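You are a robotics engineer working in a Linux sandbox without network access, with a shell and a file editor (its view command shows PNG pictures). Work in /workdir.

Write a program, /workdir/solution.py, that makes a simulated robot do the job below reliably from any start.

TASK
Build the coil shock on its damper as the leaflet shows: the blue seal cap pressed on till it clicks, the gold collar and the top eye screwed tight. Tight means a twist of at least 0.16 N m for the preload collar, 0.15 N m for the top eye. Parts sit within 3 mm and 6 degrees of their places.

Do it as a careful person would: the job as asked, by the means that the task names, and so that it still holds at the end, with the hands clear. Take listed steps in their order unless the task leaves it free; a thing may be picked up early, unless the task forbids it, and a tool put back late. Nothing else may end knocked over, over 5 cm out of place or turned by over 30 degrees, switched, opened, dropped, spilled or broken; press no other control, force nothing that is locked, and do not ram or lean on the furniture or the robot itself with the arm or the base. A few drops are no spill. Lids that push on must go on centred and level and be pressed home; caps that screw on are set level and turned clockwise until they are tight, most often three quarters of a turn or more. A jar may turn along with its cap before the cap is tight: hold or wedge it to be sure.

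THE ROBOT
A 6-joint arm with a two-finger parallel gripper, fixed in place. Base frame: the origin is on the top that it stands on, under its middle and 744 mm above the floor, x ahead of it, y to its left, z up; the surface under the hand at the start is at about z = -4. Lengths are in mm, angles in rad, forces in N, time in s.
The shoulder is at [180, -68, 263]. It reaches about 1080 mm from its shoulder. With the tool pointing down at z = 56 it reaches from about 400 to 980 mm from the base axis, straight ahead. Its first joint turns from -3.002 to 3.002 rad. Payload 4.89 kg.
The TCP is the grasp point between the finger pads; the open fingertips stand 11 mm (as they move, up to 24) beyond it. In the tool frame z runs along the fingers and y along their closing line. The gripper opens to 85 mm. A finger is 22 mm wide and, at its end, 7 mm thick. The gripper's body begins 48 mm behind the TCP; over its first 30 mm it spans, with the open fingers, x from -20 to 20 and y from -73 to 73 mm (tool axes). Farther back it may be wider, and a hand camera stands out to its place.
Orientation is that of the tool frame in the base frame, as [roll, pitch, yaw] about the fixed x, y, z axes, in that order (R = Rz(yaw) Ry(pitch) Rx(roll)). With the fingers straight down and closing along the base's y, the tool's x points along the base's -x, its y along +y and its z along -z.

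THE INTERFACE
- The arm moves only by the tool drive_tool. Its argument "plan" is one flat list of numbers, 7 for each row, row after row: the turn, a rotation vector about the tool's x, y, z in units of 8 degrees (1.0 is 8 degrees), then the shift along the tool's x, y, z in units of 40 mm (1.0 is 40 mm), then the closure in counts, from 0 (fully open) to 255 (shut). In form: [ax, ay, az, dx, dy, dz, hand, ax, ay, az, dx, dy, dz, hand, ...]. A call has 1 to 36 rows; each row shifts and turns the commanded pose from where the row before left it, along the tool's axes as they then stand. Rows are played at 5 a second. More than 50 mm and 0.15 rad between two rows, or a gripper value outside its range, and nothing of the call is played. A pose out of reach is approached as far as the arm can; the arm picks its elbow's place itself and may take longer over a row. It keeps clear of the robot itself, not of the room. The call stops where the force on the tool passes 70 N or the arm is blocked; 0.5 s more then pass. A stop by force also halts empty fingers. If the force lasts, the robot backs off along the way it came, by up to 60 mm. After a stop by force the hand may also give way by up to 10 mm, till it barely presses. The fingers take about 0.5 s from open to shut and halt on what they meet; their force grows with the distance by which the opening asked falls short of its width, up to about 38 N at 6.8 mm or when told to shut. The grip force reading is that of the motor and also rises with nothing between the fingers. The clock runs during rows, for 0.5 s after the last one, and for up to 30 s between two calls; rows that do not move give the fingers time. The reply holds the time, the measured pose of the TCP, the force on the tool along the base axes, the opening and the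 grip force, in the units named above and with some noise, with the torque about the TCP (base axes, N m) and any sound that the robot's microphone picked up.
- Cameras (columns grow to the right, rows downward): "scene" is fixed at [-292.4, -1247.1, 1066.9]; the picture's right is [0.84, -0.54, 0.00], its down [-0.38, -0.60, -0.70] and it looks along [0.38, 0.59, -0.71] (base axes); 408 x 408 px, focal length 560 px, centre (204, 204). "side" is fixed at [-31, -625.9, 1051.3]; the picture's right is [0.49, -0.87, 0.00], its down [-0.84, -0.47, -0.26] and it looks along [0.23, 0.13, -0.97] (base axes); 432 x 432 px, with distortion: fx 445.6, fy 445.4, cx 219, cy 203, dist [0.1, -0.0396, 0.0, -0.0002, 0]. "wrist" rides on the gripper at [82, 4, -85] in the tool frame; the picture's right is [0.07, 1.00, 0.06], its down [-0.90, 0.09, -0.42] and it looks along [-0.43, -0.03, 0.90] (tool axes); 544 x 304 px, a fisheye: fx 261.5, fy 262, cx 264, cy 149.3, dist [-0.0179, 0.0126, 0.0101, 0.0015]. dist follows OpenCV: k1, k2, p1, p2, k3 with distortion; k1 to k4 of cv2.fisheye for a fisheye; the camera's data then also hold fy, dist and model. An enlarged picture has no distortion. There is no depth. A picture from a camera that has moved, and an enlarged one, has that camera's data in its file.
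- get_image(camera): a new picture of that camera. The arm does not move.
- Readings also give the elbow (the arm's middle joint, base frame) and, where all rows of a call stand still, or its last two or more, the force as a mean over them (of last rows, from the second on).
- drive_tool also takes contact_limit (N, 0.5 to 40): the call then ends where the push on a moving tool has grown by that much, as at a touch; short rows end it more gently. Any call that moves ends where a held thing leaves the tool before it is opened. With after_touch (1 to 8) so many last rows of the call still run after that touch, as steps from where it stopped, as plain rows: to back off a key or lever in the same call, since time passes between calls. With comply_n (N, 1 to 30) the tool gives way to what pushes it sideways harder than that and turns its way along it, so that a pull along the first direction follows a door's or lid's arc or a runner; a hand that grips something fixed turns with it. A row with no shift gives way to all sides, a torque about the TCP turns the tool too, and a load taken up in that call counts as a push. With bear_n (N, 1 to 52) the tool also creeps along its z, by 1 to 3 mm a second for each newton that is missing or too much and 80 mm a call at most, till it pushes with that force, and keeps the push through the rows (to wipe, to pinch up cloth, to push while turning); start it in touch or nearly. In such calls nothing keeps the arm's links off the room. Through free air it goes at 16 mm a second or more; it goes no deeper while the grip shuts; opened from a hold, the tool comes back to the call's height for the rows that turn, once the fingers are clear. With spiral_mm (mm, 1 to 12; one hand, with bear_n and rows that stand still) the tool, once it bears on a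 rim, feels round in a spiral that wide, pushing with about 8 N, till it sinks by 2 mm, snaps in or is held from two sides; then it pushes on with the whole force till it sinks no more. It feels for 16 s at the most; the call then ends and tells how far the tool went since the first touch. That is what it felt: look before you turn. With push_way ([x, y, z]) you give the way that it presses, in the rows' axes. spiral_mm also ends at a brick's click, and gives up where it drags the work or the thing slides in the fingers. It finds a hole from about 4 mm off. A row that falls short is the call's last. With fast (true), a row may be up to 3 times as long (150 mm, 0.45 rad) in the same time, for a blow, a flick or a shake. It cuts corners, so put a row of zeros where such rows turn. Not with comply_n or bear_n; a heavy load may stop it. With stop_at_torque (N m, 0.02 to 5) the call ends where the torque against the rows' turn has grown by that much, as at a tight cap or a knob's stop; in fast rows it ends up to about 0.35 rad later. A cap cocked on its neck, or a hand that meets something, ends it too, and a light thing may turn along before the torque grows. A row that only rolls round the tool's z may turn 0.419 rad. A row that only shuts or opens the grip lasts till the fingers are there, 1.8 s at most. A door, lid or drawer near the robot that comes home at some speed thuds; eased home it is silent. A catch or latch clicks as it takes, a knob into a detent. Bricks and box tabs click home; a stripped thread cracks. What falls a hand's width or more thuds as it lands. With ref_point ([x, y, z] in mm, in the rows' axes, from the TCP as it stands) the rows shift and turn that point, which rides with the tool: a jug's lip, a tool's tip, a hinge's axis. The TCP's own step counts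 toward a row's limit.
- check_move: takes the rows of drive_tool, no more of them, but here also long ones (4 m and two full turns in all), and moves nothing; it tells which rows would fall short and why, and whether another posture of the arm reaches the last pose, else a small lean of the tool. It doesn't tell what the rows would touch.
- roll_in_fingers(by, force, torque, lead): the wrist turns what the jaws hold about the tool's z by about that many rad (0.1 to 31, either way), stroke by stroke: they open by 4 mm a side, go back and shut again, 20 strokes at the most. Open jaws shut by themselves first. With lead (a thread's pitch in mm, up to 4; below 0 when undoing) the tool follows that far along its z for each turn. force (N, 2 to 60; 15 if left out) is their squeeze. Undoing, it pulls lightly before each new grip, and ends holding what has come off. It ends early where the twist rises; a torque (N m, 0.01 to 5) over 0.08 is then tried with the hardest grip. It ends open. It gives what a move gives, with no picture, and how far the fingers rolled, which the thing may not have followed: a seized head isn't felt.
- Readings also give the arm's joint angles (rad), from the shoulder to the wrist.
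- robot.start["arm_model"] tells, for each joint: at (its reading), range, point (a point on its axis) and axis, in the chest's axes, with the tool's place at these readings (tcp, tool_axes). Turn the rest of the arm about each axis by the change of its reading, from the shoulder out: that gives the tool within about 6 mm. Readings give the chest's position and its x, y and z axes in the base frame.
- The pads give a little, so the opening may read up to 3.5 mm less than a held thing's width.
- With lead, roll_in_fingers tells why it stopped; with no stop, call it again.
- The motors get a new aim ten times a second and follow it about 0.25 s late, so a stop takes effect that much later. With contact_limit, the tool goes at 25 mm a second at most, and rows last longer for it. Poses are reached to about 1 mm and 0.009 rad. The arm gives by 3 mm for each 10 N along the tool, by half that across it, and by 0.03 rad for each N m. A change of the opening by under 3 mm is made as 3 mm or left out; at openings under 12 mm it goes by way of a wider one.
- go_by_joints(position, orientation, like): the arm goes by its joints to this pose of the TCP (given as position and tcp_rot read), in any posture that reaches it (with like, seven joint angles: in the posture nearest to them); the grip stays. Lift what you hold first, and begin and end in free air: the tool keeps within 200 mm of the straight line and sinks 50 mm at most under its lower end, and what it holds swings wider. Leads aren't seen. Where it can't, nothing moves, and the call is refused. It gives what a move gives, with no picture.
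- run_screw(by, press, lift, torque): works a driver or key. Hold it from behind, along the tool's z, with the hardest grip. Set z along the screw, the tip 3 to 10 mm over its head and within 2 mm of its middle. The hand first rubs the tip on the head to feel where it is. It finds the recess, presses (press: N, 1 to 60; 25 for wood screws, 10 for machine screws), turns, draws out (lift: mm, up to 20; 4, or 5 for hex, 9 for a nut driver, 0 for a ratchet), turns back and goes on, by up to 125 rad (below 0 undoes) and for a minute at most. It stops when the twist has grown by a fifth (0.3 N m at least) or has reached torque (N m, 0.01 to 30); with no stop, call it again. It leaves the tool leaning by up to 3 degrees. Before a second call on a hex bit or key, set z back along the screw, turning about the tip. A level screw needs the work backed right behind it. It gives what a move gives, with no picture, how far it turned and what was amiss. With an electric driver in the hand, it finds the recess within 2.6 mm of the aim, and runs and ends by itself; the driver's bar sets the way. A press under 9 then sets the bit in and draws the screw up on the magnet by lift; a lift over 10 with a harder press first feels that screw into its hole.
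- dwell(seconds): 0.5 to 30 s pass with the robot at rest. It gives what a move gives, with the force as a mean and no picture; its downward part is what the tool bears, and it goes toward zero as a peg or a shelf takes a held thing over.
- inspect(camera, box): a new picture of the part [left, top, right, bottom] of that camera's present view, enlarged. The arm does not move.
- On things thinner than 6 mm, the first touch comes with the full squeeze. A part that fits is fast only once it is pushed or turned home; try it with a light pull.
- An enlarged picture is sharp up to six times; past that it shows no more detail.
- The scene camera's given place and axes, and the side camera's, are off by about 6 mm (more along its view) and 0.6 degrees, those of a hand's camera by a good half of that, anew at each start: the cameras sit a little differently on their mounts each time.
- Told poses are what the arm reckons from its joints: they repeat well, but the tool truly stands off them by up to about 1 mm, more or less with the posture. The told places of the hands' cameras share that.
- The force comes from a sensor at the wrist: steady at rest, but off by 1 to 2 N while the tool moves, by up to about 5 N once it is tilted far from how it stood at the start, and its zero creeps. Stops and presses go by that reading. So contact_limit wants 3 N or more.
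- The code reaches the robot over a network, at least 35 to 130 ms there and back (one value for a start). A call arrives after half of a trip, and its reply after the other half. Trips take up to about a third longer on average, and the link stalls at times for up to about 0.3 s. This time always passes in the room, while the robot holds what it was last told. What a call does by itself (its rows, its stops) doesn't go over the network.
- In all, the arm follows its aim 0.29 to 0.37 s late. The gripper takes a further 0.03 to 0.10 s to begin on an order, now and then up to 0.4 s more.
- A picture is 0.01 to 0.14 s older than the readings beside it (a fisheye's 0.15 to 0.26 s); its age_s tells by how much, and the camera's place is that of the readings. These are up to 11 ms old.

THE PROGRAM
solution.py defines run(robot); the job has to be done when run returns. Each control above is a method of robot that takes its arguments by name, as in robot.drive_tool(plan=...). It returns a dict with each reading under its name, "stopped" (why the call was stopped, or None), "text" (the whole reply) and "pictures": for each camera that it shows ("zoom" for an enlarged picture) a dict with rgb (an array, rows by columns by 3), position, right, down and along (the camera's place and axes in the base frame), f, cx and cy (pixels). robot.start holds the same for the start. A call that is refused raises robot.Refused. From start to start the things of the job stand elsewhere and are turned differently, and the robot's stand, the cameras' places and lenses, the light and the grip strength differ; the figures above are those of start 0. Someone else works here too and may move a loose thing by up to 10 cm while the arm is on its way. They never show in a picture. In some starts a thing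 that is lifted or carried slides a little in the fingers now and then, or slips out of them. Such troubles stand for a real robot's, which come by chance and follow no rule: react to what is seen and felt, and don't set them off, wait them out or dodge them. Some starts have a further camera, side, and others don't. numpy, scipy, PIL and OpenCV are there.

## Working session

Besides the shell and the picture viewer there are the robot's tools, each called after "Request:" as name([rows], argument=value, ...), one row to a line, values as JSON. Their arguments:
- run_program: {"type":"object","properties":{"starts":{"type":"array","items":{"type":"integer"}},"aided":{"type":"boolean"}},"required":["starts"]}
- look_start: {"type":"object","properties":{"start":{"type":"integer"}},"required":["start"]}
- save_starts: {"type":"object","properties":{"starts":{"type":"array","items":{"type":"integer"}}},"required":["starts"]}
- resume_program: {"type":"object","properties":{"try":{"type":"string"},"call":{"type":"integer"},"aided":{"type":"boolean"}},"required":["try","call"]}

Start 0 reads:
t: 0.0
position: [-210.7, -747.0, 232.9]
tcp_rot: [-3.14, -0.002, -3.141]
force: [0.0, 0.0, 0.0]
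torque: [0.0, 0.0, 0.0]
finger_gap: 85.1
grasp_force: 0.0
joint angles: [-2.087, 0.787, 0.0, 1.011, 1.799, 1.573, -2.087]
elbow: [-82.9, -264.9, 563.0]
chest position: [-0.1, 0.0, 263.0]
chest axes: [[1.0, 0.0, 0.0], [0.0, 1.0, 0.0], [0.0, 0.0, 1.0]]
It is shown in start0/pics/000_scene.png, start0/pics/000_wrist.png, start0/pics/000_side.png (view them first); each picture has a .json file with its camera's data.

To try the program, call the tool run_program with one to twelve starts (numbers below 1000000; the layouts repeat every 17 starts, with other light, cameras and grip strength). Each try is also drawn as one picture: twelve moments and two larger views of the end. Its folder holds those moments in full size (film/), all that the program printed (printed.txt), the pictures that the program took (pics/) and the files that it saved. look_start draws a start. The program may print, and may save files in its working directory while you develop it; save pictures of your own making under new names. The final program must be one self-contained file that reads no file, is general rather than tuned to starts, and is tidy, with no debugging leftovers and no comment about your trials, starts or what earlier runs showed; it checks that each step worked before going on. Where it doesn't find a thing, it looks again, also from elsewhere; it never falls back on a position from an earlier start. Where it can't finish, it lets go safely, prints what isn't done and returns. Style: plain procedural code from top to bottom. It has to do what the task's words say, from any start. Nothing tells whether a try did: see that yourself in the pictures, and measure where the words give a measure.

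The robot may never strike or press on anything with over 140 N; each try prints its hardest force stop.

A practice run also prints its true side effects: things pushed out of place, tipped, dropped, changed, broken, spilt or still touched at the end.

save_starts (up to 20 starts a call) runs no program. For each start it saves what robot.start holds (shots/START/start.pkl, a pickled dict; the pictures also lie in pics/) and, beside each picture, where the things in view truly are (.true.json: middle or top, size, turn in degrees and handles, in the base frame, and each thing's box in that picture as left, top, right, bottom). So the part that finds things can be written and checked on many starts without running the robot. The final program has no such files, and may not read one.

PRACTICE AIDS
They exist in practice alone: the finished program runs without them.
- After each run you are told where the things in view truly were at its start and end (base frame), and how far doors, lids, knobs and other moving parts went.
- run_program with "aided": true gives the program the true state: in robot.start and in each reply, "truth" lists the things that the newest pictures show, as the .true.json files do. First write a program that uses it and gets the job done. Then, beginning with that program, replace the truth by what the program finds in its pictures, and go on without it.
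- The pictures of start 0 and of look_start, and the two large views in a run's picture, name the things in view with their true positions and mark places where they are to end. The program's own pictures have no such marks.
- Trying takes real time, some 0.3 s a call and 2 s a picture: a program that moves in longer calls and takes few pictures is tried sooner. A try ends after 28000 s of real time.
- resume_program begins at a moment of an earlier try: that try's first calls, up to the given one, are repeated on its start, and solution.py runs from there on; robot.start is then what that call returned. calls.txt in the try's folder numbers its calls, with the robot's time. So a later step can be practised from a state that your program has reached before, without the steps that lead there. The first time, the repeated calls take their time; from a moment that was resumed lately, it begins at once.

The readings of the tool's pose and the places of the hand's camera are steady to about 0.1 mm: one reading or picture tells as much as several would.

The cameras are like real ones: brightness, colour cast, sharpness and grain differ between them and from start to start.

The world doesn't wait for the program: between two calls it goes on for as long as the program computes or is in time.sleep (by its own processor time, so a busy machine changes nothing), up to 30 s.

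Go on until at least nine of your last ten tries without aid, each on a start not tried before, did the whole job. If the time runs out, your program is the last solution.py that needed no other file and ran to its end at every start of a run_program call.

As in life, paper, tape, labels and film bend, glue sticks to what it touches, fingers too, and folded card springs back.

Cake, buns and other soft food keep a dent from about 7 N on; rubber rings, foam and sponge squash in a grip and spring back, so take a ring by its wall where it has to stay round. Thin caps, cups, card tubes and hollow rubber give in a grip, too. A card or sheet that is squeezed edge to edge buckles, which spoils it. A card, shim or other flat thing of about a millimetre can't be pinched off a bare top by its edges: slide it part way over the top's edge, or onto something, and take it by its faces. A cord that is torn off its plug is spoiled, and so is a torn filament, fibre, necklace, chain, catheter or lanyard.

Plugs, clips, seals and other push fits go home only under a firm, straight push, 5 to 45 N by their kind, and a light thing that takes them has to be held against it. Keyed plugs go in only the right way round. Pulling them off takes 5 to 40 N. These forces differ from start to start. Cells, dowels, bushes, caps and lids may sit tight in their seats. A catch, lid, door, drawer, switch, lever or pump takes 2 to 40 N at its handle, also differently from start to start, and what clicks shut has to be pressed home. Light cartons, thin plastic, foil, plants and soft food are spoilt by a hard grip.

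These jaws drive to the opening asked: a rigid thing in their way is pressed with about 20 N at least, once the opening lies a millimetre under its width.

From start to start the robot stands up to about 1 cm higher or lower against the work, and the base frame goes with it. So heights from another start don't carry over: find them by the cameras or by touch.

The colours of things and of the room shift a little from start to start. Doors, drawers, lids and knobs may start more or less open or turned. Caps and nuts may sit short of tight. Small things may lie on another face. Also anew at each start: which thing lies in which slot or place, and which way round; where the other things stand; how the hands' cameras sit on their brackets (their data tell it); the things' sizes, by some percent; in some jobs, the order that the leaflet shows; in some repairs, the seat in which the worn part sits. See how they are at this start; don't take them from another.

```bash
cd /workdir; ls -laR . | head -50; for f in start0/pics/*.json; do echo $f; cat $f; echo; done; nproc; free -g; python3 -c "import cv2, numpy, scipy; print(cv2.__version__, numpy.__version__, scipy.__version__)"
```

```text
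.:
total 16
drwxr-xr-x  4 agent agent 4096 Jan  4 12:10 .
drwxr-xr-x 22 root  root  4096 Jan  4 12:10 ..
drwxr-xr-x  2 agent agent 4096 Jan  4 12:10 pics
drwxr-xr-x  3 agent agent 4096 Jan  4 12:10 start0

./pics:
total 8
drwxr-xr-x 2 agent agent 4096 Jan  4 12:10 .
drwxr-xr-x 4 agent agent 4096 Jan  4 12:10 ..

./start0:
total 12
drwxr-xr-x 3 agent agent 4096 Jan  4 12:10 .
drwxr-xr-x 4 agent agent 4096 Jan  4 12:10 ..
drwxr-xr-x 2 agent agent 4096 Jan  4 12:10 pics

./start0/pics:
total 820
drwxr-xr-x 2 agent agent   4096 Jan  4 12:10 .
drwxr-xr-x 3 agent agent   4096 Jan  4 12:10 ..
-rw-r--r-- 1 agent agent    199 Jan  1  1970 000_scene.json
-rw-r--r-- 1 agent agent 286118 Jan  1  1970 000_scene.png
-rw-r--r-- 1 agent agent    269 Jan  1  1970 000_side.json
-rw-r--r-- 1 agent agent 269936 Jan  1  1970 000_side.png
-rw-r--r-- 1 agent agent    273 Jan  1  1970 000_wrist.json
-rw-r--r-- 1 agent agent 258439 Jan  1  1970 000_wrist.png
start0/pics/000_scene.json
{"position": [-292.4, -1247.1, 1066.9], "right": [0.8428, -0.5382, 0.0], "down": [-0.3847, -0.6025, -0.6992], "along": [0.3763, 0.5893, -0.7149], "f": 560.5, "cx": 204.0, "cy": 204.0, "age_s": 0.085}
start0/pics/000_side.json
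{"position": [-31.0, -625.9, 1051.3], "right": [0.4913, -0.871, 0.0], "down": [-0.8413, -0.4745, -0.2589], "along": [0.2255, 0.1272, -0.9659], "f": 445.6, "cx": 219.0, "cy": 203.0, "fy": 445.4, "dist": [0.1, -0.0396, 0.0, -0.0002, 0], "model": "radial", "age_s": 0.083}
start0/pics/000_wrist.json
{"position": [-293.7, -742.3, 318.8], "right": [-0.0748, 0.9952, -0.0626], "down": [0.903, 0.0942, 0.4191], "along": [0.423, -0.0251, -0.9058], "f": 261.5, "cx": 264.0, "cy": 149.3, "fy": 262.0, "dist": [-0.0179, 0.0126, 0.0101, 0.0015], "model": "fisheye", "age_s": 0.212}
2
               total        used        free      shared  buff/cache   available
Mem:               3           0           3           0           0           3
Swap:              0           0           0
4.12.0 2.3.5 1.16.1
```

View /workdir/start0/pics/000_scene.png

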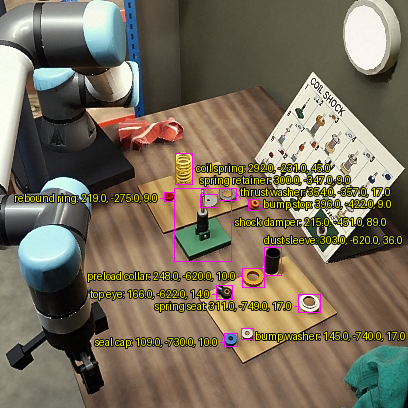

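View /workdir/start0/pics/000_wrist.png

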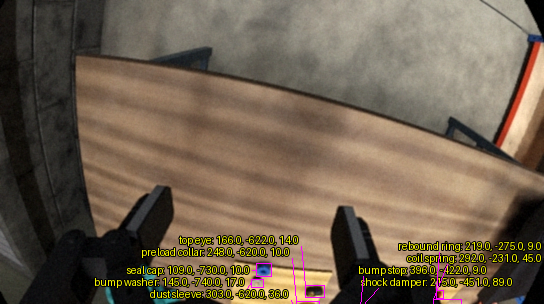

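View /workdir/start0/pics/000_side.png

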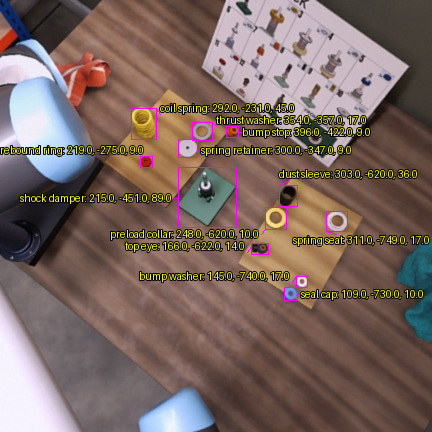

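Request:
save_starts(starts=[0,1,2,3,4,5,6,7,8,9,10,11,12,13,14,15,16])

```text
shots/0: start.pkl, pics/000_scene.true.json, pics/000_wrist.true.json, pics/000_side.true.json
shots/1: start.pkl, pics/000_scene.true.json, pics/000_wrist.true.json, pics/000_side.true.json
shots/2: start.pkl, pics/000_scene.true.json, pics/000_wrist.true.json, pics/000_side.true.json
shots/3: start.pkl, pics/000_scene.true.json, pics/000_wrist.true.json, pics/000_side.true.json
shots/4: start.pkl, pics/000_scene.true.json, pics/000_wrist.true.json, pics/000_side.true.json
shots/5: start.pkl, pics/000_scene.true.json, pics/000_wrist.true.json, pics/000_side.true.json
shots/6: start.pkl, pics/000_scene.true.json, pics/000_wrist.true.json, pics/000_side.true.json
shots/7: start.pkl, pics/000_scene.true.json, pics/000_wrist.true.json, pics/000_side.true.json
shots/8: start.pkl, pics/000_scene.true.json, pics/000_wrist.true.json, pics/000_side.true.json
shots/9: start.pkl, pics/000_scene.true.json, pics/000_wrist.true.json, pics/000_side.true.json
shots/10: start.pkl, pics/000_scene.true.json, pics/000_wrist.true.json, pics/000_side.true.json
shots/11: start.pkl, pics/000_scene.true.json, pics/000_wrist.true.json, pics/000_side.true.json
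shots/12: start.pkl, pics/000_scene.true.json, pics/000_wrist.true.json, pics/000_side.true.json
shots/13: start.pkl, pics/000_scene.true.json, pics/000_wrist.true.json, pics/000_side.true.json
shots/14: start.pkl, pics/000_scene.true.json, pics/000_wrist.true.json, pics/000_side.true.json
shots/15: start.pkl, pics/000_scene.true.json, pics/000_wrist.true.json, pics/000_side.true.json
shots/16: start.pkl, pics/000_scene.true.json, pics/000_wrist.true.json, pics/000_side.true.json
```

```bash
cd /workdir; cat > solution.py <<'EOF'
import numpy as np, pickle
def run(robot):
    s = robot.start
    print({k:v for k,v in s.items() if k!='pictures'})
    r = robot.inspect(camera="scene", box=[240,60,408,270])
    print({k:v for k,v in r.items() if k!='pictures'})
    print({k:(v if k!='rgb' else v.shape) for k,v in r['pictures']['zoom'].items()})
    r = robot.inspect(camera="side", box=[200,0,420,170])
    r = robot.inspect(camera="scene", box=[160,140,270,270])
    r = robot.inspect(camera="scene", box=[205,235,330,360])
    print(dir(robot))
EOF
```

```text
(no output)
```

Request:
run_program(starts=[0], aided=true)

```text
start 0: the program ran to its end; ended at 0 s after 4 calls; force stops 0; side effects: none; picture: runs/002_start0/film.png
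truly, at the start (base frame, mm): shock damper middle [215.0, -451.0, 89.0], turned 175.0 degrees; thrust washer middle [354.0, -357.0, 17.0], turned -104.0 degrees; spring seat middle [311.0, -749.0, 17.0], turned -48.0 degrees; bump washer middle [145.0, -740.0, 17.0], turned 99.0 degrees; bump stop middle [396.0, -422.0, 9.0], turned 38.0 degrees; dust sleeve middle [303.0, -620.0, 36.0], turned 52.0 degrees; coil spring middle [292.0, -231.0, 45.0], turned -177.0 degrees; spring retainer middle [300.0, -347.0, 9.0], turned -177.0 degrees; rebound ring middle [219.0, -275.0, 9.0], turned -123.0 degrees; preload collar middle [248.0, -620.0, 10.0], turned 1.0 degrees; seal cap middle [109.0, -730.0, 10.0], turned -2.0 degrees; top eye middle [166.0, -622.0, 14.0], turned 29.0 degrees
truly, at the end (base frame, mm): shock damper middle [215.0, -451.0, 89.0], turned 175.0 degrees; thrust washer middle [354.0, -357.0, 17.0], turned -104.0 degrees; spring seat middle [311.0, -749.0, 17.0], turned -48.0 degrees; bump washer middle [145.0, -740.0, 17.0], turned 99.0 degrees; bump stop middle [396.0, -422.0, 9.0], turned 38.0 degrees; dust sleeve middle [303.0, -620.0, 36.0], turned 52.0 degrees; coil spring middle [292.0, -231.0, 45.0], turned -177.0 degrees; spring retainer middle [300.0, -347.0, 9.0], turned -177.0 degrees; rebound ring middle [219.0, -275.0, 9.0], turned -123.0 degrees; preload collar middle [248.0, -620.0, 10.0], turned 1.0 degrees; seal cap middle [109.0, -730.0, 10.0], turned -2.0 degrees; top eye middle [166.0, -622.0, 14.0], turned 29.0 degrees
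t has an f, cx and cy of its own', '1.94 times; it has an f, cx and cy of its own': '', 'truth': [{'name': 'shock damper', 'centre': [215.0, -451.0, 89.0], 'size': [119.0, 89.0, 185.0], 'yaw': 175.0, 'tilt': 0, 'foot_top_z': [-4.0, 181.0]}, {'name': 'thrust washer', 'centre': [354.0, -357.0, 17.0], 'size': [48.0, 45.0, 2.0], 'yaw': -104.0, 'tilt': 0, 'foot_top_z': [16.0, 18.0]}, {'name': 'spring seat', 'centre': [311.0, -749.0, 17.0], 'size': [48.0, 45.0, 9.0], 'yaw': -48.0, 'tilt': 0, 'foot_top_z': [12.0, 21.0]}, {'name': 'bump washer', 'centre': [145.0, -740.0, 17.0], 'size': [25.0, 25.0, 2.0], 'yaw': 99.0, 'tilt': 0, 'foot_top_z': [16.0, 18.0]}, {'name': 'bump stop', 'centre': [396.0, -422.0, 9.0], 'size': [26.0, 26.0, 18.0], 'yaw': 38.0, 'tilt': 25, 'foot_top_z': [-6.0, 25.0]}, {'name': 'dust sleeve', 'centre': [303.0, -620.0, 36.0], 'size': [34.0, 32.0, 61.0], 'yaw': 52.0, 'tilt': 0, 'foot_top_z': [5.0, 66.0]}, {'name': 'coil spring', 'centre': [292.0, -231.0, 45.0], 'size': [48.0, 48.0, 81.0], 'yaw': -177.0, 'tilt': 0, 'foot_top_z': [5.0, 86.0]}, {'name': 'spring retainer', 'centre': [300.0, -347.0, 9.0], 'size': [48.0, 45.0, 9.0], 'yaw': -177.0, 'tilt': 0, 'foot_top_z': [5.0, 14.0]}, {'name': 'rebound ring', 'centre': [219.0, -275.0, 9.0], 'size': [28.0, 28.0, 9.0], 'yaw': -123.0, 'tilt': 0, 'foot_top_z': [5.0, 14.0]}, {'name': 'preload collar', 'centre': [248.0, -620.0, 10.0], 'size': [49.0, 49.0, 11.0], 'yaw': 1.0, 'tilt': 0, 'foot_top_z': [5.0, 16.0]}, {'name': 'seal cap', 'centre': [109.0, -730.0, 10.0], 'size': [28.0, 26.0, 10.0], 'yaw': -2.0, 'tilt': 0, 'foot_top_z': [5.0, 15.0]}, {'name': 'top eye', 'centre': [166.0, -622.0, 14.0], 'size': [25.0, 21.0, 36.0], 'yaw': 29.0, 'tilt': 98, 'foot_top_z': [1.0, 27.0]}]}
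{'position': array([ -292.4, -1247.1,  1066.9]), 'right': array([ 0.8428, -0.5382,  0.    ]), 'down': array([-0.3847, -0.6025, -0.6992]), 'along': array([ 0.3763,  0.5893, -0.7149]), 'f': 1088.9, 'cx': 11.7, 'cy': 279.8, 'age_s': 0.058, 'rgb': (408, 408, 3)}
['Refused', '__class__', '__copy__', '__deepcopy__', '__delattr__', '__dict__', '__dir__', '__doc__', '__eq__', '__firstlineno__', '__format__', '__ge__', '__getattr__', '__getattribute__', '__getstate__', '__gt__', '__hash__', '__init__', '__init_subclass__', '__le__', '__lt__', '__module__', '__ne__', '__new__', '__reduce__', '__reduce_ex__', '__repr__', '__setattr__', '__sizeof__', '__static_attributes__', '__str__', '__subclasshook__', '__weakref__', '_answer', '_n', 'start']
```

```bash
cd /workdir; ls -R runs/002_start0; head -c 7000 runs/002_start0/printed.txt; cat runs/002_start0/calls.txt
```

```text
runs/002_start0:
calls.txt
film
film.png
pics
printed.txt
solution.py

runs/002_start0/film:
00_0s.png
01_0s.png
02_0s.png
03_0s.png
04_0s.png
05_0s.png
06_0s.png
07_0s.png
08_0s.png
09_0s.png
10_0s.png
11_0s.png

runs/002_start0/pics:
000_scene.json
000_scene.png
000_side.json
000_side.png
000_wrist.json
000_wrist.png
001_zoom.json
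001_zoom.png
002_zoom.json
002_zoom.png
003_zoom.json
003_zoom.png
004_zoom.json
004_zoom.png
{'stopped': None, 'text': 't: 0.0\nposition: [-210.7, -747.0, 232.9]\ntcp_rot: [-3.14, -0.002, -3.141]\nforce: [0.0, 0.0, 0.0]\ntorque: [0.0, 0.0, 0.0]\nfinger_gap: 85.1\ngrasp_force: 0.0\njoint angles: [-2.087, 0.787, 0.0, 1.011, 1.799, 1.573, -2.087]\nelbow: [-82.9, -264.9, 563.0]\nchest position: [-0.1, 0.0, 263.0]\nchest axes: [[1.0, 0.0, 0.0], [0.0, 1.0, 0.0], [0.0, 0.0, 1.0]]', 't': 0.0, 'position': [-210.7, -747.0, 232.9], 'tcp_rot': [-3.14, -0.002, -3.141], 'force': [0.0, 0.0, 0.0], 'torque': [0.0, 0.0, 0.0], 'finger_gap': 85.1, 'grasp_force': 0.0, 'joint angles': [-2.087, 0.787, 0.0, 1.011, 1.799, 1.573, -2.087], 'elbow': [-82.9, -264.9, 563.0], 'chest position': [-0.1, 0.0, 263.0], 'chest axes': [[1.0, 0.0, 0.0], [0.0, 1.0, 0.0], [0.0, 0.0, 1.0]], 'truth': [{'name': 'shock damper', 'centre': [215.0, -451.0, 89.0], 'size': [119.0, 89.0, 185.0], 'yaw': 175.0, 'tilt': 0, 'foot_top_z': [-4.0, 181.0]}, {'name': 'thrust washer', 'centre': [354.0, -357.0, 17.0], 'size': [48.0, 45.0, 2.0], 'yaw': -104.0, 'tilt': 0, 'foot_top_z': [16.0, 18.0]}, {'name': 'spring seat', 'centre': [311.0, -749.0, 17.0], 'size': [48.0, 45.0, 9.0], 'yaw': -48.0, 'tilt': 0, 'foot_top_z': [12.0, 21.0]}, {'name': 'bump washer', 'centre': [145.0, -740.0, 17.0], 'size': [25.0, 25.0, 2.0], 'yaw': 99.0, 'tilt': 0, 'foot_top_z': [16.0, 18.0]}, {'name': 'bump stop', 'centre': [396.0, -422.0, 9.0], 'size': [26.0, 26.0, 18.0], 'yaw': 38.0, 'tilt': 25, 'foot_top_z': [-6.0, 25.0]}, {'name': 'dust sleeve', 'centre': [303.0, -620.0, 36.0], 'size': [34.0, 32.0, 61.0], 'yaw': 52.0, 'tilt': 0, 'foot_top_z': [5.0, 66.0]}, {'name': 'coil spring', 'centre': [292.0, -231.0, 45.0], 'size': [48.0, 48.0, 81.0], 'yaw': -177.0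, 'tilt': 0, 'foot_top_z': [5.0, 86.0]}, {'name': 'spring retainer', 'centre': [300.0, -347.0, 9.0], 'size': [48.0, 45.0, 9.0], 'yaw': -177.0, 'tilt': 0, 'foot_top_z': [5.0, 14.0]}, {'name': 'rebound ring', 'centre': [219.0, -275.0, 9.0], 'size': [28.0, 28.0, 9.0], 'yaw': -123.0, 'tilt': 0, 'foot_top_z': [5.0, 14.0]}, {'name': 'preload collar', 'centre': [248.0, -620.0, 10.0], 'size': [49.0, 49.0, 11.0], 'yaw': 1.0, 'tilt': 0, 'foot_top_z': [5.0, 16.0]}, {'name': 'seal cap', 'centre': [109.0, -730.0, 10.0], 'size': [28.0, 26.0, 10.0], 'yaw': -2.0, 'tilt': 0, 'foot_top_z': [5.0, 15.0]}, {'name': 'top eye', 'centre': [166.0, -622.0, 14.0], 'size': [25.0, 21.0, 36.0], 'yaw': 29.0, 'tilt': 98, 'foot_top_z': [1.0, 27.0]}], 'arm_model': {'at': [-2.08776, 0.78679, 0.0, 1.01089, 1.79943, 1.57184, -2.08741], 'range': [[-2.96706, 2.96706], [-1.65806, 1.95477], [0.0, 0.0], [0.03491, 2.86234], [-1.15192, 4.76475], [-2.96706, 2.96706], [-3.05433, 3.05433]], 'point': [[60.0, 0.0, 0.0], [180.0, -68.2, 0.0], [180.0, -68.2, 0.0], [-82.6, -265.1, 300.1], [-271.4, -597.2, 211.9], [-161.0, -659.9, 211.9], [-210.6, -746.9, 112.1]], 'axis': [[0.0, 0.0, 1.0], [0.8694, -0.4942, 0.0], [0.0, 0.0, 0.0], [0.8694, -0.4942, 0.0], [-0.8694, 0.4942, 0.0], [0.4942, 0.8694, -0.0018], [-0.0018, -0.001, -1.0]], 'slides': [False, False, False, False, False, False, False], 'tcp': [-210.8, -747.1, -29.9], 'tool_axes': [[-1.0, 0.0003, 0.0018], [0.0003, 1.0, -0.001], [-0.0018, -0.001, -1.0]]}}
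{'stopped': None, 'text': '1.94 times; it has an f, cx and cy of its own', '1.94 times; it has an f, cx and cy of its own': '', 'truth': [{'name': 'shock damper', 'centre': [215.0, -451.0, 89.0], 'size': [119.0, 89.0, 185.0], 'yaw': 175.0, 'tilt': 0, 'foot_top_z': [-4.0, 181.0]}, {'name': 'thrust washer', 'centre': [354.0, -357.0, 17.0], 'size': [48.0, 45.0, 2.0], 'yaw': -104.0, 'tilt': 0, 'foot_top_z': [16.0, 18.0]}, {'name': 'spring seat', 'centre': [311.0, -749.0, 17.0], 'size': [48.0, 45.0, 9.0], 'yaw': -48.0, 'tilt': 0, 'foot_top_z': [12.0, 21.0]}, {'name': 'bump washer', 'centre': [145.0, -740.0, 17.0], 'size': [25.0, 25.0, 2.0], 'yaw': 99.0, 'tilt': 0, 'foot_top_z': [16.0, 18.0]}, {'name': 'bump stop', 'centre': [396.0, -422.0, 9.0], 'size': [26.0, 26.0, 18.0], 'yaw': 38.0, 'tilt': 25, 'foot_top_z': [-6.0, 25.0]}, {'name': 'dust sleeve', 'centre': [303.0, -620.0, 36.0], 'size': [34.0, 32.0, 61.0], 'yaw': 52.0, 'tilt': 0, 'foot_top_z': [5.0, 66.0]}, {'name': 'coil spring', 'centre': [292.0, -231.0, 45.0], 'size': [48.0, 48.0, 81.0], 'yaw': -177.0, 'tilt': 0, 'foot_top_z': [5.0, 86.0]}, {'name': 'spring retainer', 'centre': [300.0, -347.0, 9.0], 'size': [48.0, 45.0, 9.0], 'yaw': -177.0, 'tilt': 0, 'foot_top_z': [5.0, 14.0]}, {'name': 'rebound ring', 'centre': [219.0, -275.0, 9.0], 'size': [28.0, 28.0, 9.0], 'yaw': -123.0, 'tilt': 0, 'foot_top_z': [5.0, 14.0]}, {'name': 'preload collar', 'centre': [248.0, -620.0, 10.0], 'size': [49.0, 49.0, 11.0], 'yaw': 1.0, 'tilt': 0, 'foot_top_z': [5.0, 16.0]}, {'name': 'seal cap', 'centre': [109.0, -730.0, 10.0], 'size': [28.0, 26.0, 10.0], 'yaw': -2.0, 'tilt': 0, 'foot_top_z': [5.0, 15.0]}, {'name': 'top eye', 'centre': [166.0, -622.0, 14.0], 'size': [25.0, 21.0, 36.0], 'yaw': 29.0, 'tilt': 98, 'foot_top_z': [1.0, 27.0]}]}
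{'position': array([ -292.4, -1247.1,  1066.9]), 'right': array([ 0.8428, -0.5382,  0.    ]), 'down': array([-0.3847, -0.6025, -0.6992]), 'along': array([ 0.3763,  0.5893, -0.7149]), 'f': 1088.9, 'cx': 11.7, 'cy': 279.8, 'age_s': 0.058, 'rgb': (408, 408, 3)}
['Refused', '__class__', '__copy__', '__deepcopy__', '__delattr__', '__dict__', '__dir__', '__doc__', '__eq__', '__firstlineno__', '__format__', '__ge__', '__getattr__', '__getattribute__', '__getstate__', '__gt__', '__hash__', '__init__', '__init_subclass__', '__le__', '__lt__', '__module__', '__ne__', '__new__', '__reduce__', '__reduce_ex__', '__repr__', '__setattr__', '__sizeof__', '__static_attributes__', '__str__', '__subclasshook__', '__weakref__', '_answer', '_n', 'start']
1 0.0 s inspect
2 0.1 s inspect
3 0.2 s inspect
4 0.2 s inspect
```

View /workdir/runs/002_start0/film.png

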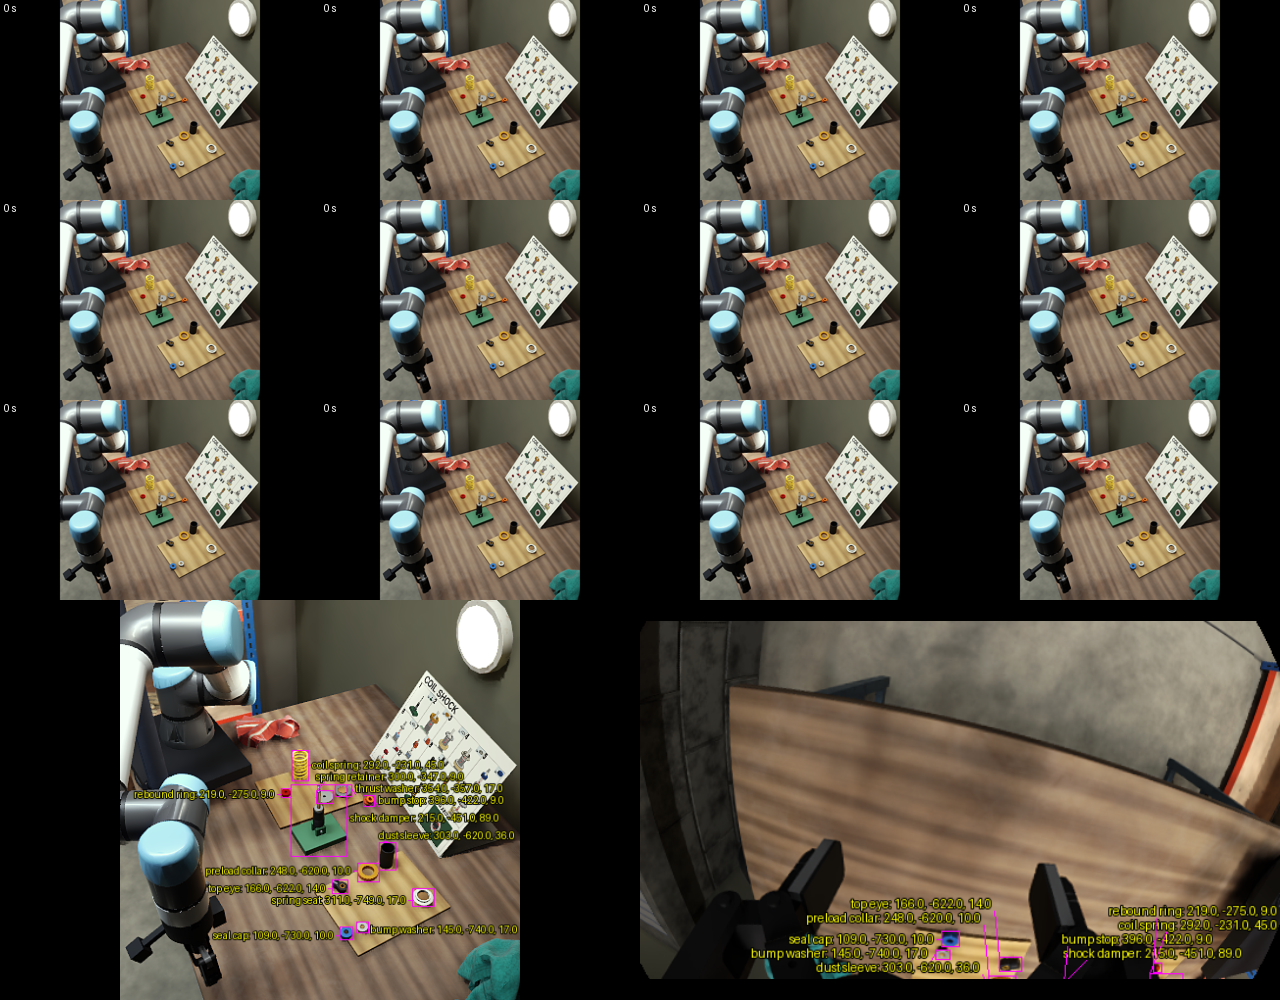

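```bash
cd /workdir; python3 -c "
import cv2, numpy as np
ims=[cv2.resize(cv2.imread(f'runs/002_start0/pics/00{i}_zoom.png'),(816,816),interpolation=cv2.INTER_CUBIC) for i in (1,2,3,4)]
cv2.imwrite('/tmp/a.png',np.hstack(ims[:2])); cv2.imwrite('/tmp/b.png',np.hstack(ims[2:]))"
```

```text
(no output)
```

View /tmp/a.png

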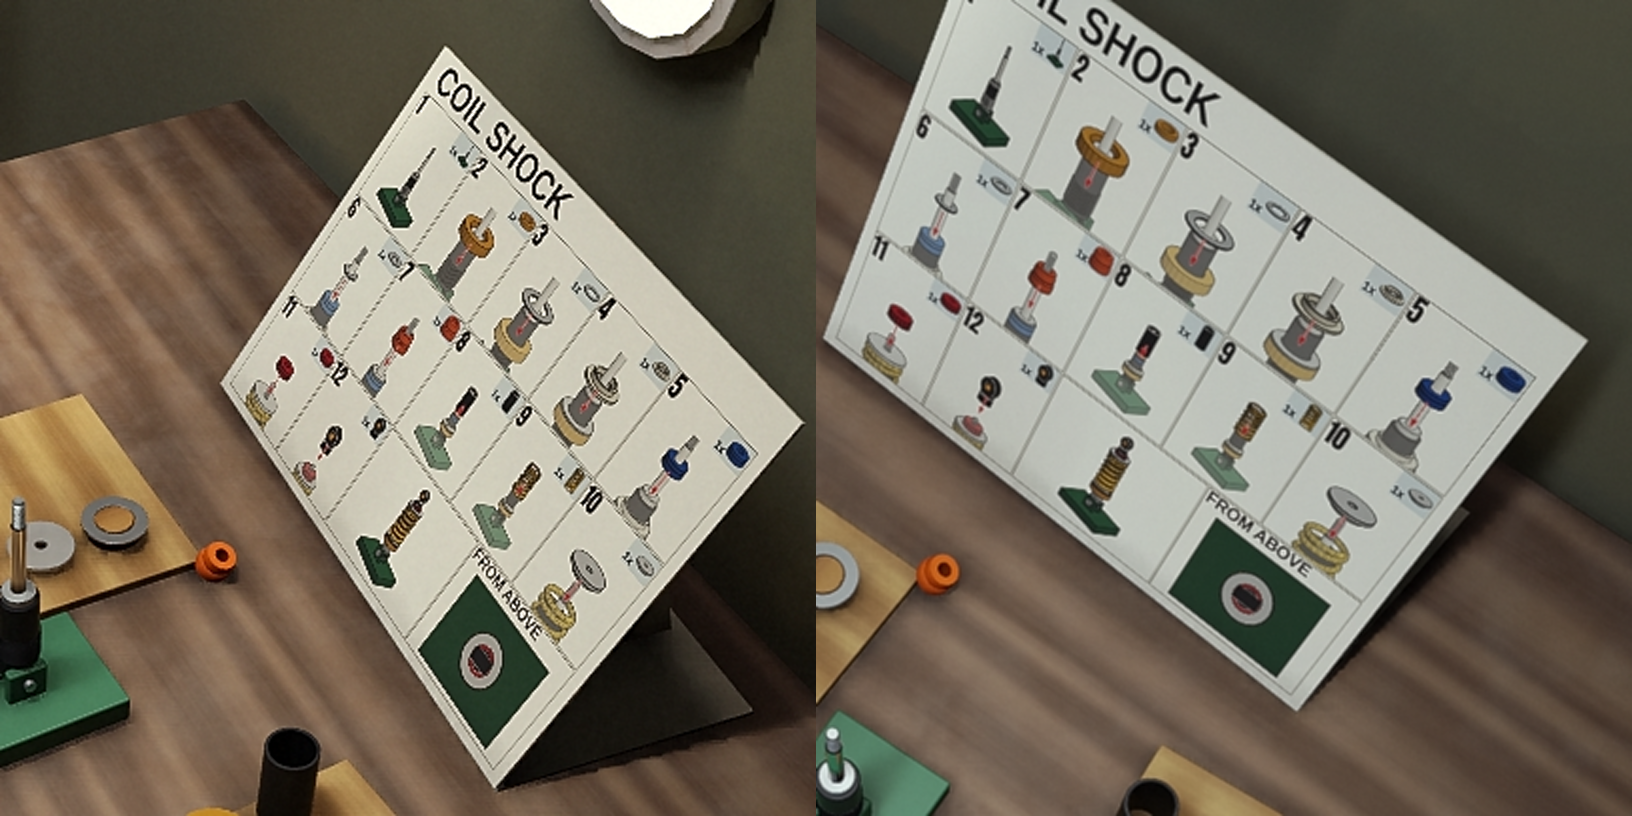

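View /tmp/b.png

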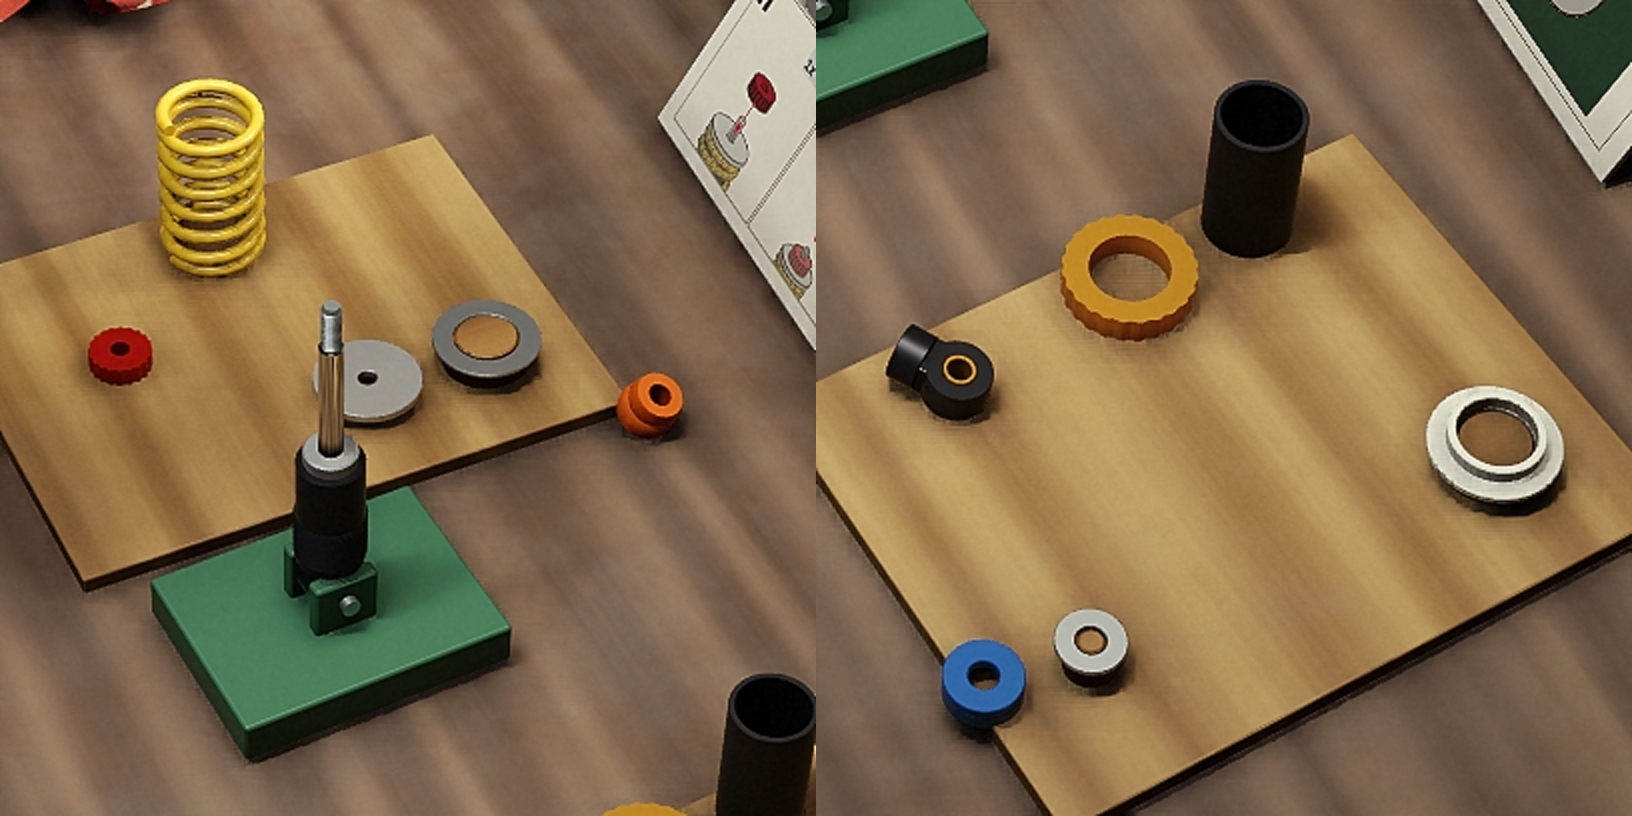

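```bash
cd /workdir; cat shots/0/pics/000_scene.true.json | head -c 1200; echo; python3 - <<'EOF'
import pickle, json, numpy as np
for s in range(17):
    d=pickle.load(open(f'shots/{s}/start.pkl','rb'))
    t=json.load(open(f'shots/{s}/pics/000_scene.true.json'))
    t = t if isinstance(t,list) else t.get('things',t)
    print('START',s,d['position'],d['tcp_rot'],{k:(v['rgb'].shape[:2],np.round(v['position']).tolist(),v['f']) for k,v in d['pictures'].items()})
EOF
```

```text
{"time_s": 0.0, "things": [{"name": "shock damper", "centre": [215.0, -451.0, 89.0], "size": [119.0, 89.0, 185.0], "yaw": 175.0, "tilt": 0, "foot_top_z": [-4.0, 181.0], "box": [174, 188, 231, 261]}, {"name": "thrust washer", "centre": [354.0, -357.0, 17.0], "size": [48.0, 45.0, 2.0], "yaw": -104.0, "tilt": 0, "foot_top_z": [16.0, 18.0], "box": [219, 188, 236, 200]}, {"name": "spring seat", "centre": [311.0, -749.0, 17.0], "size": [48.0, 45.0, 9.0], "yaw": -48.0, "tilt": 0, "foot_top_z": [12.0, 21.0], "box": [298, 294, 320, 312]}, {"name": "bump washer", "centre": [145.0, -740.0, 17.0], "size": [25.0, 25.0, 2.0], "yaw": 99.0, "tilt": 0, "foot_top_z": [16.0, 18.0], "box": [241, 328, 253, 339]}, {"name": "bump stop", "centre": [396.0, -422.0, 9.0], "size": [26.0, 26.0, 18.0], "yaw": 38.0, "tilt": 25, "foot_top_z": [-6.0, 25.0], "box": [248, 199, 259, 210]}, {"name": "dust sleeve", "centre": [303.0, -620.0, 36.0], "size": [34.0, 32.0, 61.0], "yaw": 52.0, "tilt": 0, "foot_top_z": [5.0, 66.0], "box": [264, 247, 281, 275]}, {"name": "coil spring", "centre": [292.0, -231.0, 45.0], "size": [48.0, 48.0, 81.0], "yaw": -177.0, "tilt": 0, "foot_top_z": [5.0, 86.0], "box": [175, 153, 192, 184]},
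START 0 [-210.7, -747.0, 232.9] [-3.14, -0.002, -3.141] {'scene': ((408, 408), [-292.0, -1247.0, 1067.0], 560.5), 'wrist': ((304, 544), [-294.0, -742.0, 319.0], 261.5), 'side': ((432, 432), [-31.0, -626.0, 1051.0], 445.6)}
START 1 [232.9, -599.9, 303.7] [-3.141, 0.0, -3.141] {'scene': ((408, 408), [-540.0, -1054.0, 878.0], 560.5), 'wrist': ((304, 544), [153.0, -605.0, 383.0], 245.8), 'side': ((432, 432), [333.0, -641.0, 1366.0], 534.3)}
START 2 [589.6, -193.0, 257.0] [3.141, 0.0, 3.141] {'scene': ((408, 408), [86.0, -1044.0, 1178.0], 560.5), 'wrist': ((304, 544), [509.0, -187.0, 337.0], 254.5), 'side': ((432, 432), [75.0, -429.0, 1002.0], 431.5)}
START 3 [-114.1, 626.3, 301.4] [3.14, 0.0, -3.141] {'scene': ((408, 408), [615.0, 158.0, 825.0], 421.0), 'wrist': ((304, 544), [-193.0, 621.0, 387.0], 281.8), 'side': ((432, 432), [203.0, 679.0, 1008.0], 434.4)}
START 4 [617.6, 216.9, 317.1] [3.141, 0.0, -3.14] {'scene': ((408, 408), [552.0, 1059.0, 845.0], 422.0), 'wrist': ((304, 544), [535.0, 211.0, 401.0], 264.6), 'side': ((432, 432), [667.0, 482.0, 1002.0], 375.6)}
START 5 [-220.2, -744.3, 231.7] [-3.14, -0.002, 3.142] {'scene': ((408, 408), [438.0, 60.0, 755.0], 417.6), 'wrist': ((304, 544), [-299.0, -744.0, 318.0], 256.5), 'side': ((432, 432), [-195.0, -574.0, 987.0], 542.0)}
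START 6 [484.5, -222.9, 274.2] [3.142, 0.0, 3.14] {'scene': ((408, 408), [15.0, -1066.0, 679.0], 502.4), 'wrist': ((304, 544), [400.0, -226.0, 360.0], 273.9), 'side': ((432, 432), [163.0, -489.0, 1006.0], 435.3)}
START 7 [305.5, -309.9, 349.7] [-3.141, 0.004, 3.136] {'scene': ((408, 408), [136.0, -978.0, 763.0], 482.4), 'wrist': ((304, 544), [219.0, -305.0, 432.0], 257.9), 'side': ((432, 432), [520.0, -496.0, 1003.0], 402.9)}
START 8 [-7.7, -574.4, 310.3] [-3.14, 0.0, 3.142] {'scene': ((408, 408), [-379.0, -1349.0, 810.0], 560.5), 'wrist': ((304, 544), [-92.0, -576.0, 395.0], 282.8), 'side': ((432, 432), [-86.0, -582.0, 1390.0], 577.2)}
START 9 [546.3, -265.0, 361.0] [-3.142, -0.002, 3.14] {'scene': ((408, 408), [-181.0, -1078.0, 686.0], 446.0), 'wrist': ((304, 544), [467.0, -260.0, 443.0], 269.4), 'side': ((432, 432), [14.0, -547.0, 1039.0], 330.9)}
START 10 [608.2, -125.1, 333.7] [3.141, 0.0, -3.141] {'scene': ((408, 408), [-111.0, -947.0, 1138.0], 560.5), 'wrist': ((304, 544), [522.0, -119.0, 419.0], 270.3), 'side': ((432, 432), [18.0, -304.0, 1024.0], 466.2)}
START 11 [517.8, -259.9, 342.6] [-3.141, 0.0, -3.141] {'scene': ((408, 408), [4.0, -880.0, 721.0], 440.6), 'wrist': ((304, 544), [433.0, -256.0, 429.0], 275.4), 'side': ((432, 432), [268.0, -643.0, 1321.0], 577.2)}
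START 12 [413.4, -194.5, 357.7] [-3.14, -0.002, -3.141] {'scene': ((408, 408), [-105.0, -37.0, 832.0], 474.2), 'wrist': ((304, 544), [329.0, -190.0, 442.0], 254.0), 'side': ((432, 432), [245.0, -571.0, 1033.0], 427.7)}
START 13 [83.8, -490.7, 310.9] [-3.142, 0.0, 3.141] {'scene': ((408, 408), [48.0, -1061.0, 651.0], 469.7), 'wrist': ((304, 544), [-3.0, -490.0, 397.0], 277.5), 'side': ((432, 432), [165.0, -316.0, 1047.0], 409.4)}
START 14 [53.2, -605.4, 264.6] [3.14, 0.0, 3.14] {'scene': ((408, 408), [-459.0, -1060.0, 1080.0], 560.5), 'wrist': ((304, 544), [-27.0, -604.0, 344.0], 253.4), 'side': ((432, 432), [297.0, -779.0, 988.0], 383.9)}
START 15 [602.2, -45.0, 357.3] [3.14, -0.002, -3.14] {'scene': ((408, 408), [-167.0, -1079.0, 1066.0], 560.5), 'wrist': ((304, 544), [522.0, -40.0, 441.0], 269.2), 'side': ((432, 432), [107.0, -362.0, 1054.0], 435.8)}
START 16 [436.0, -177.8, 288.5] [-3.142, -0.002, 3.142] {'scene': ((408, 408), [-110.0, -1067.0, 674.0], 442.9), 'wrist': ((304, 544), [357.0, -172.0, 371.0], 236.1), 'side': ((432, 432), [15.0, -368.0, 1036.0], 410.2)}
```

```bash
cd /workdir; python3 - <<'EOF'
import cv2, numpy as np
ims=[cv2.imread(f'shots/{s}/pics/000_scene.png') for s in range(17)]
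ims=[cv2.resize(i,(408,408)) for i in ims]
for s,i in enumerate(ims): cv2.putText(i,str(s),(5,25),0,0.9,(0,255,255),2)
cv2.imwrite('/tmp/a.png',np.vstack([np.hstack(ims[1+4*r:5+4*r]) for r in range(4)]))
EOF
```

```text
(no output)
```

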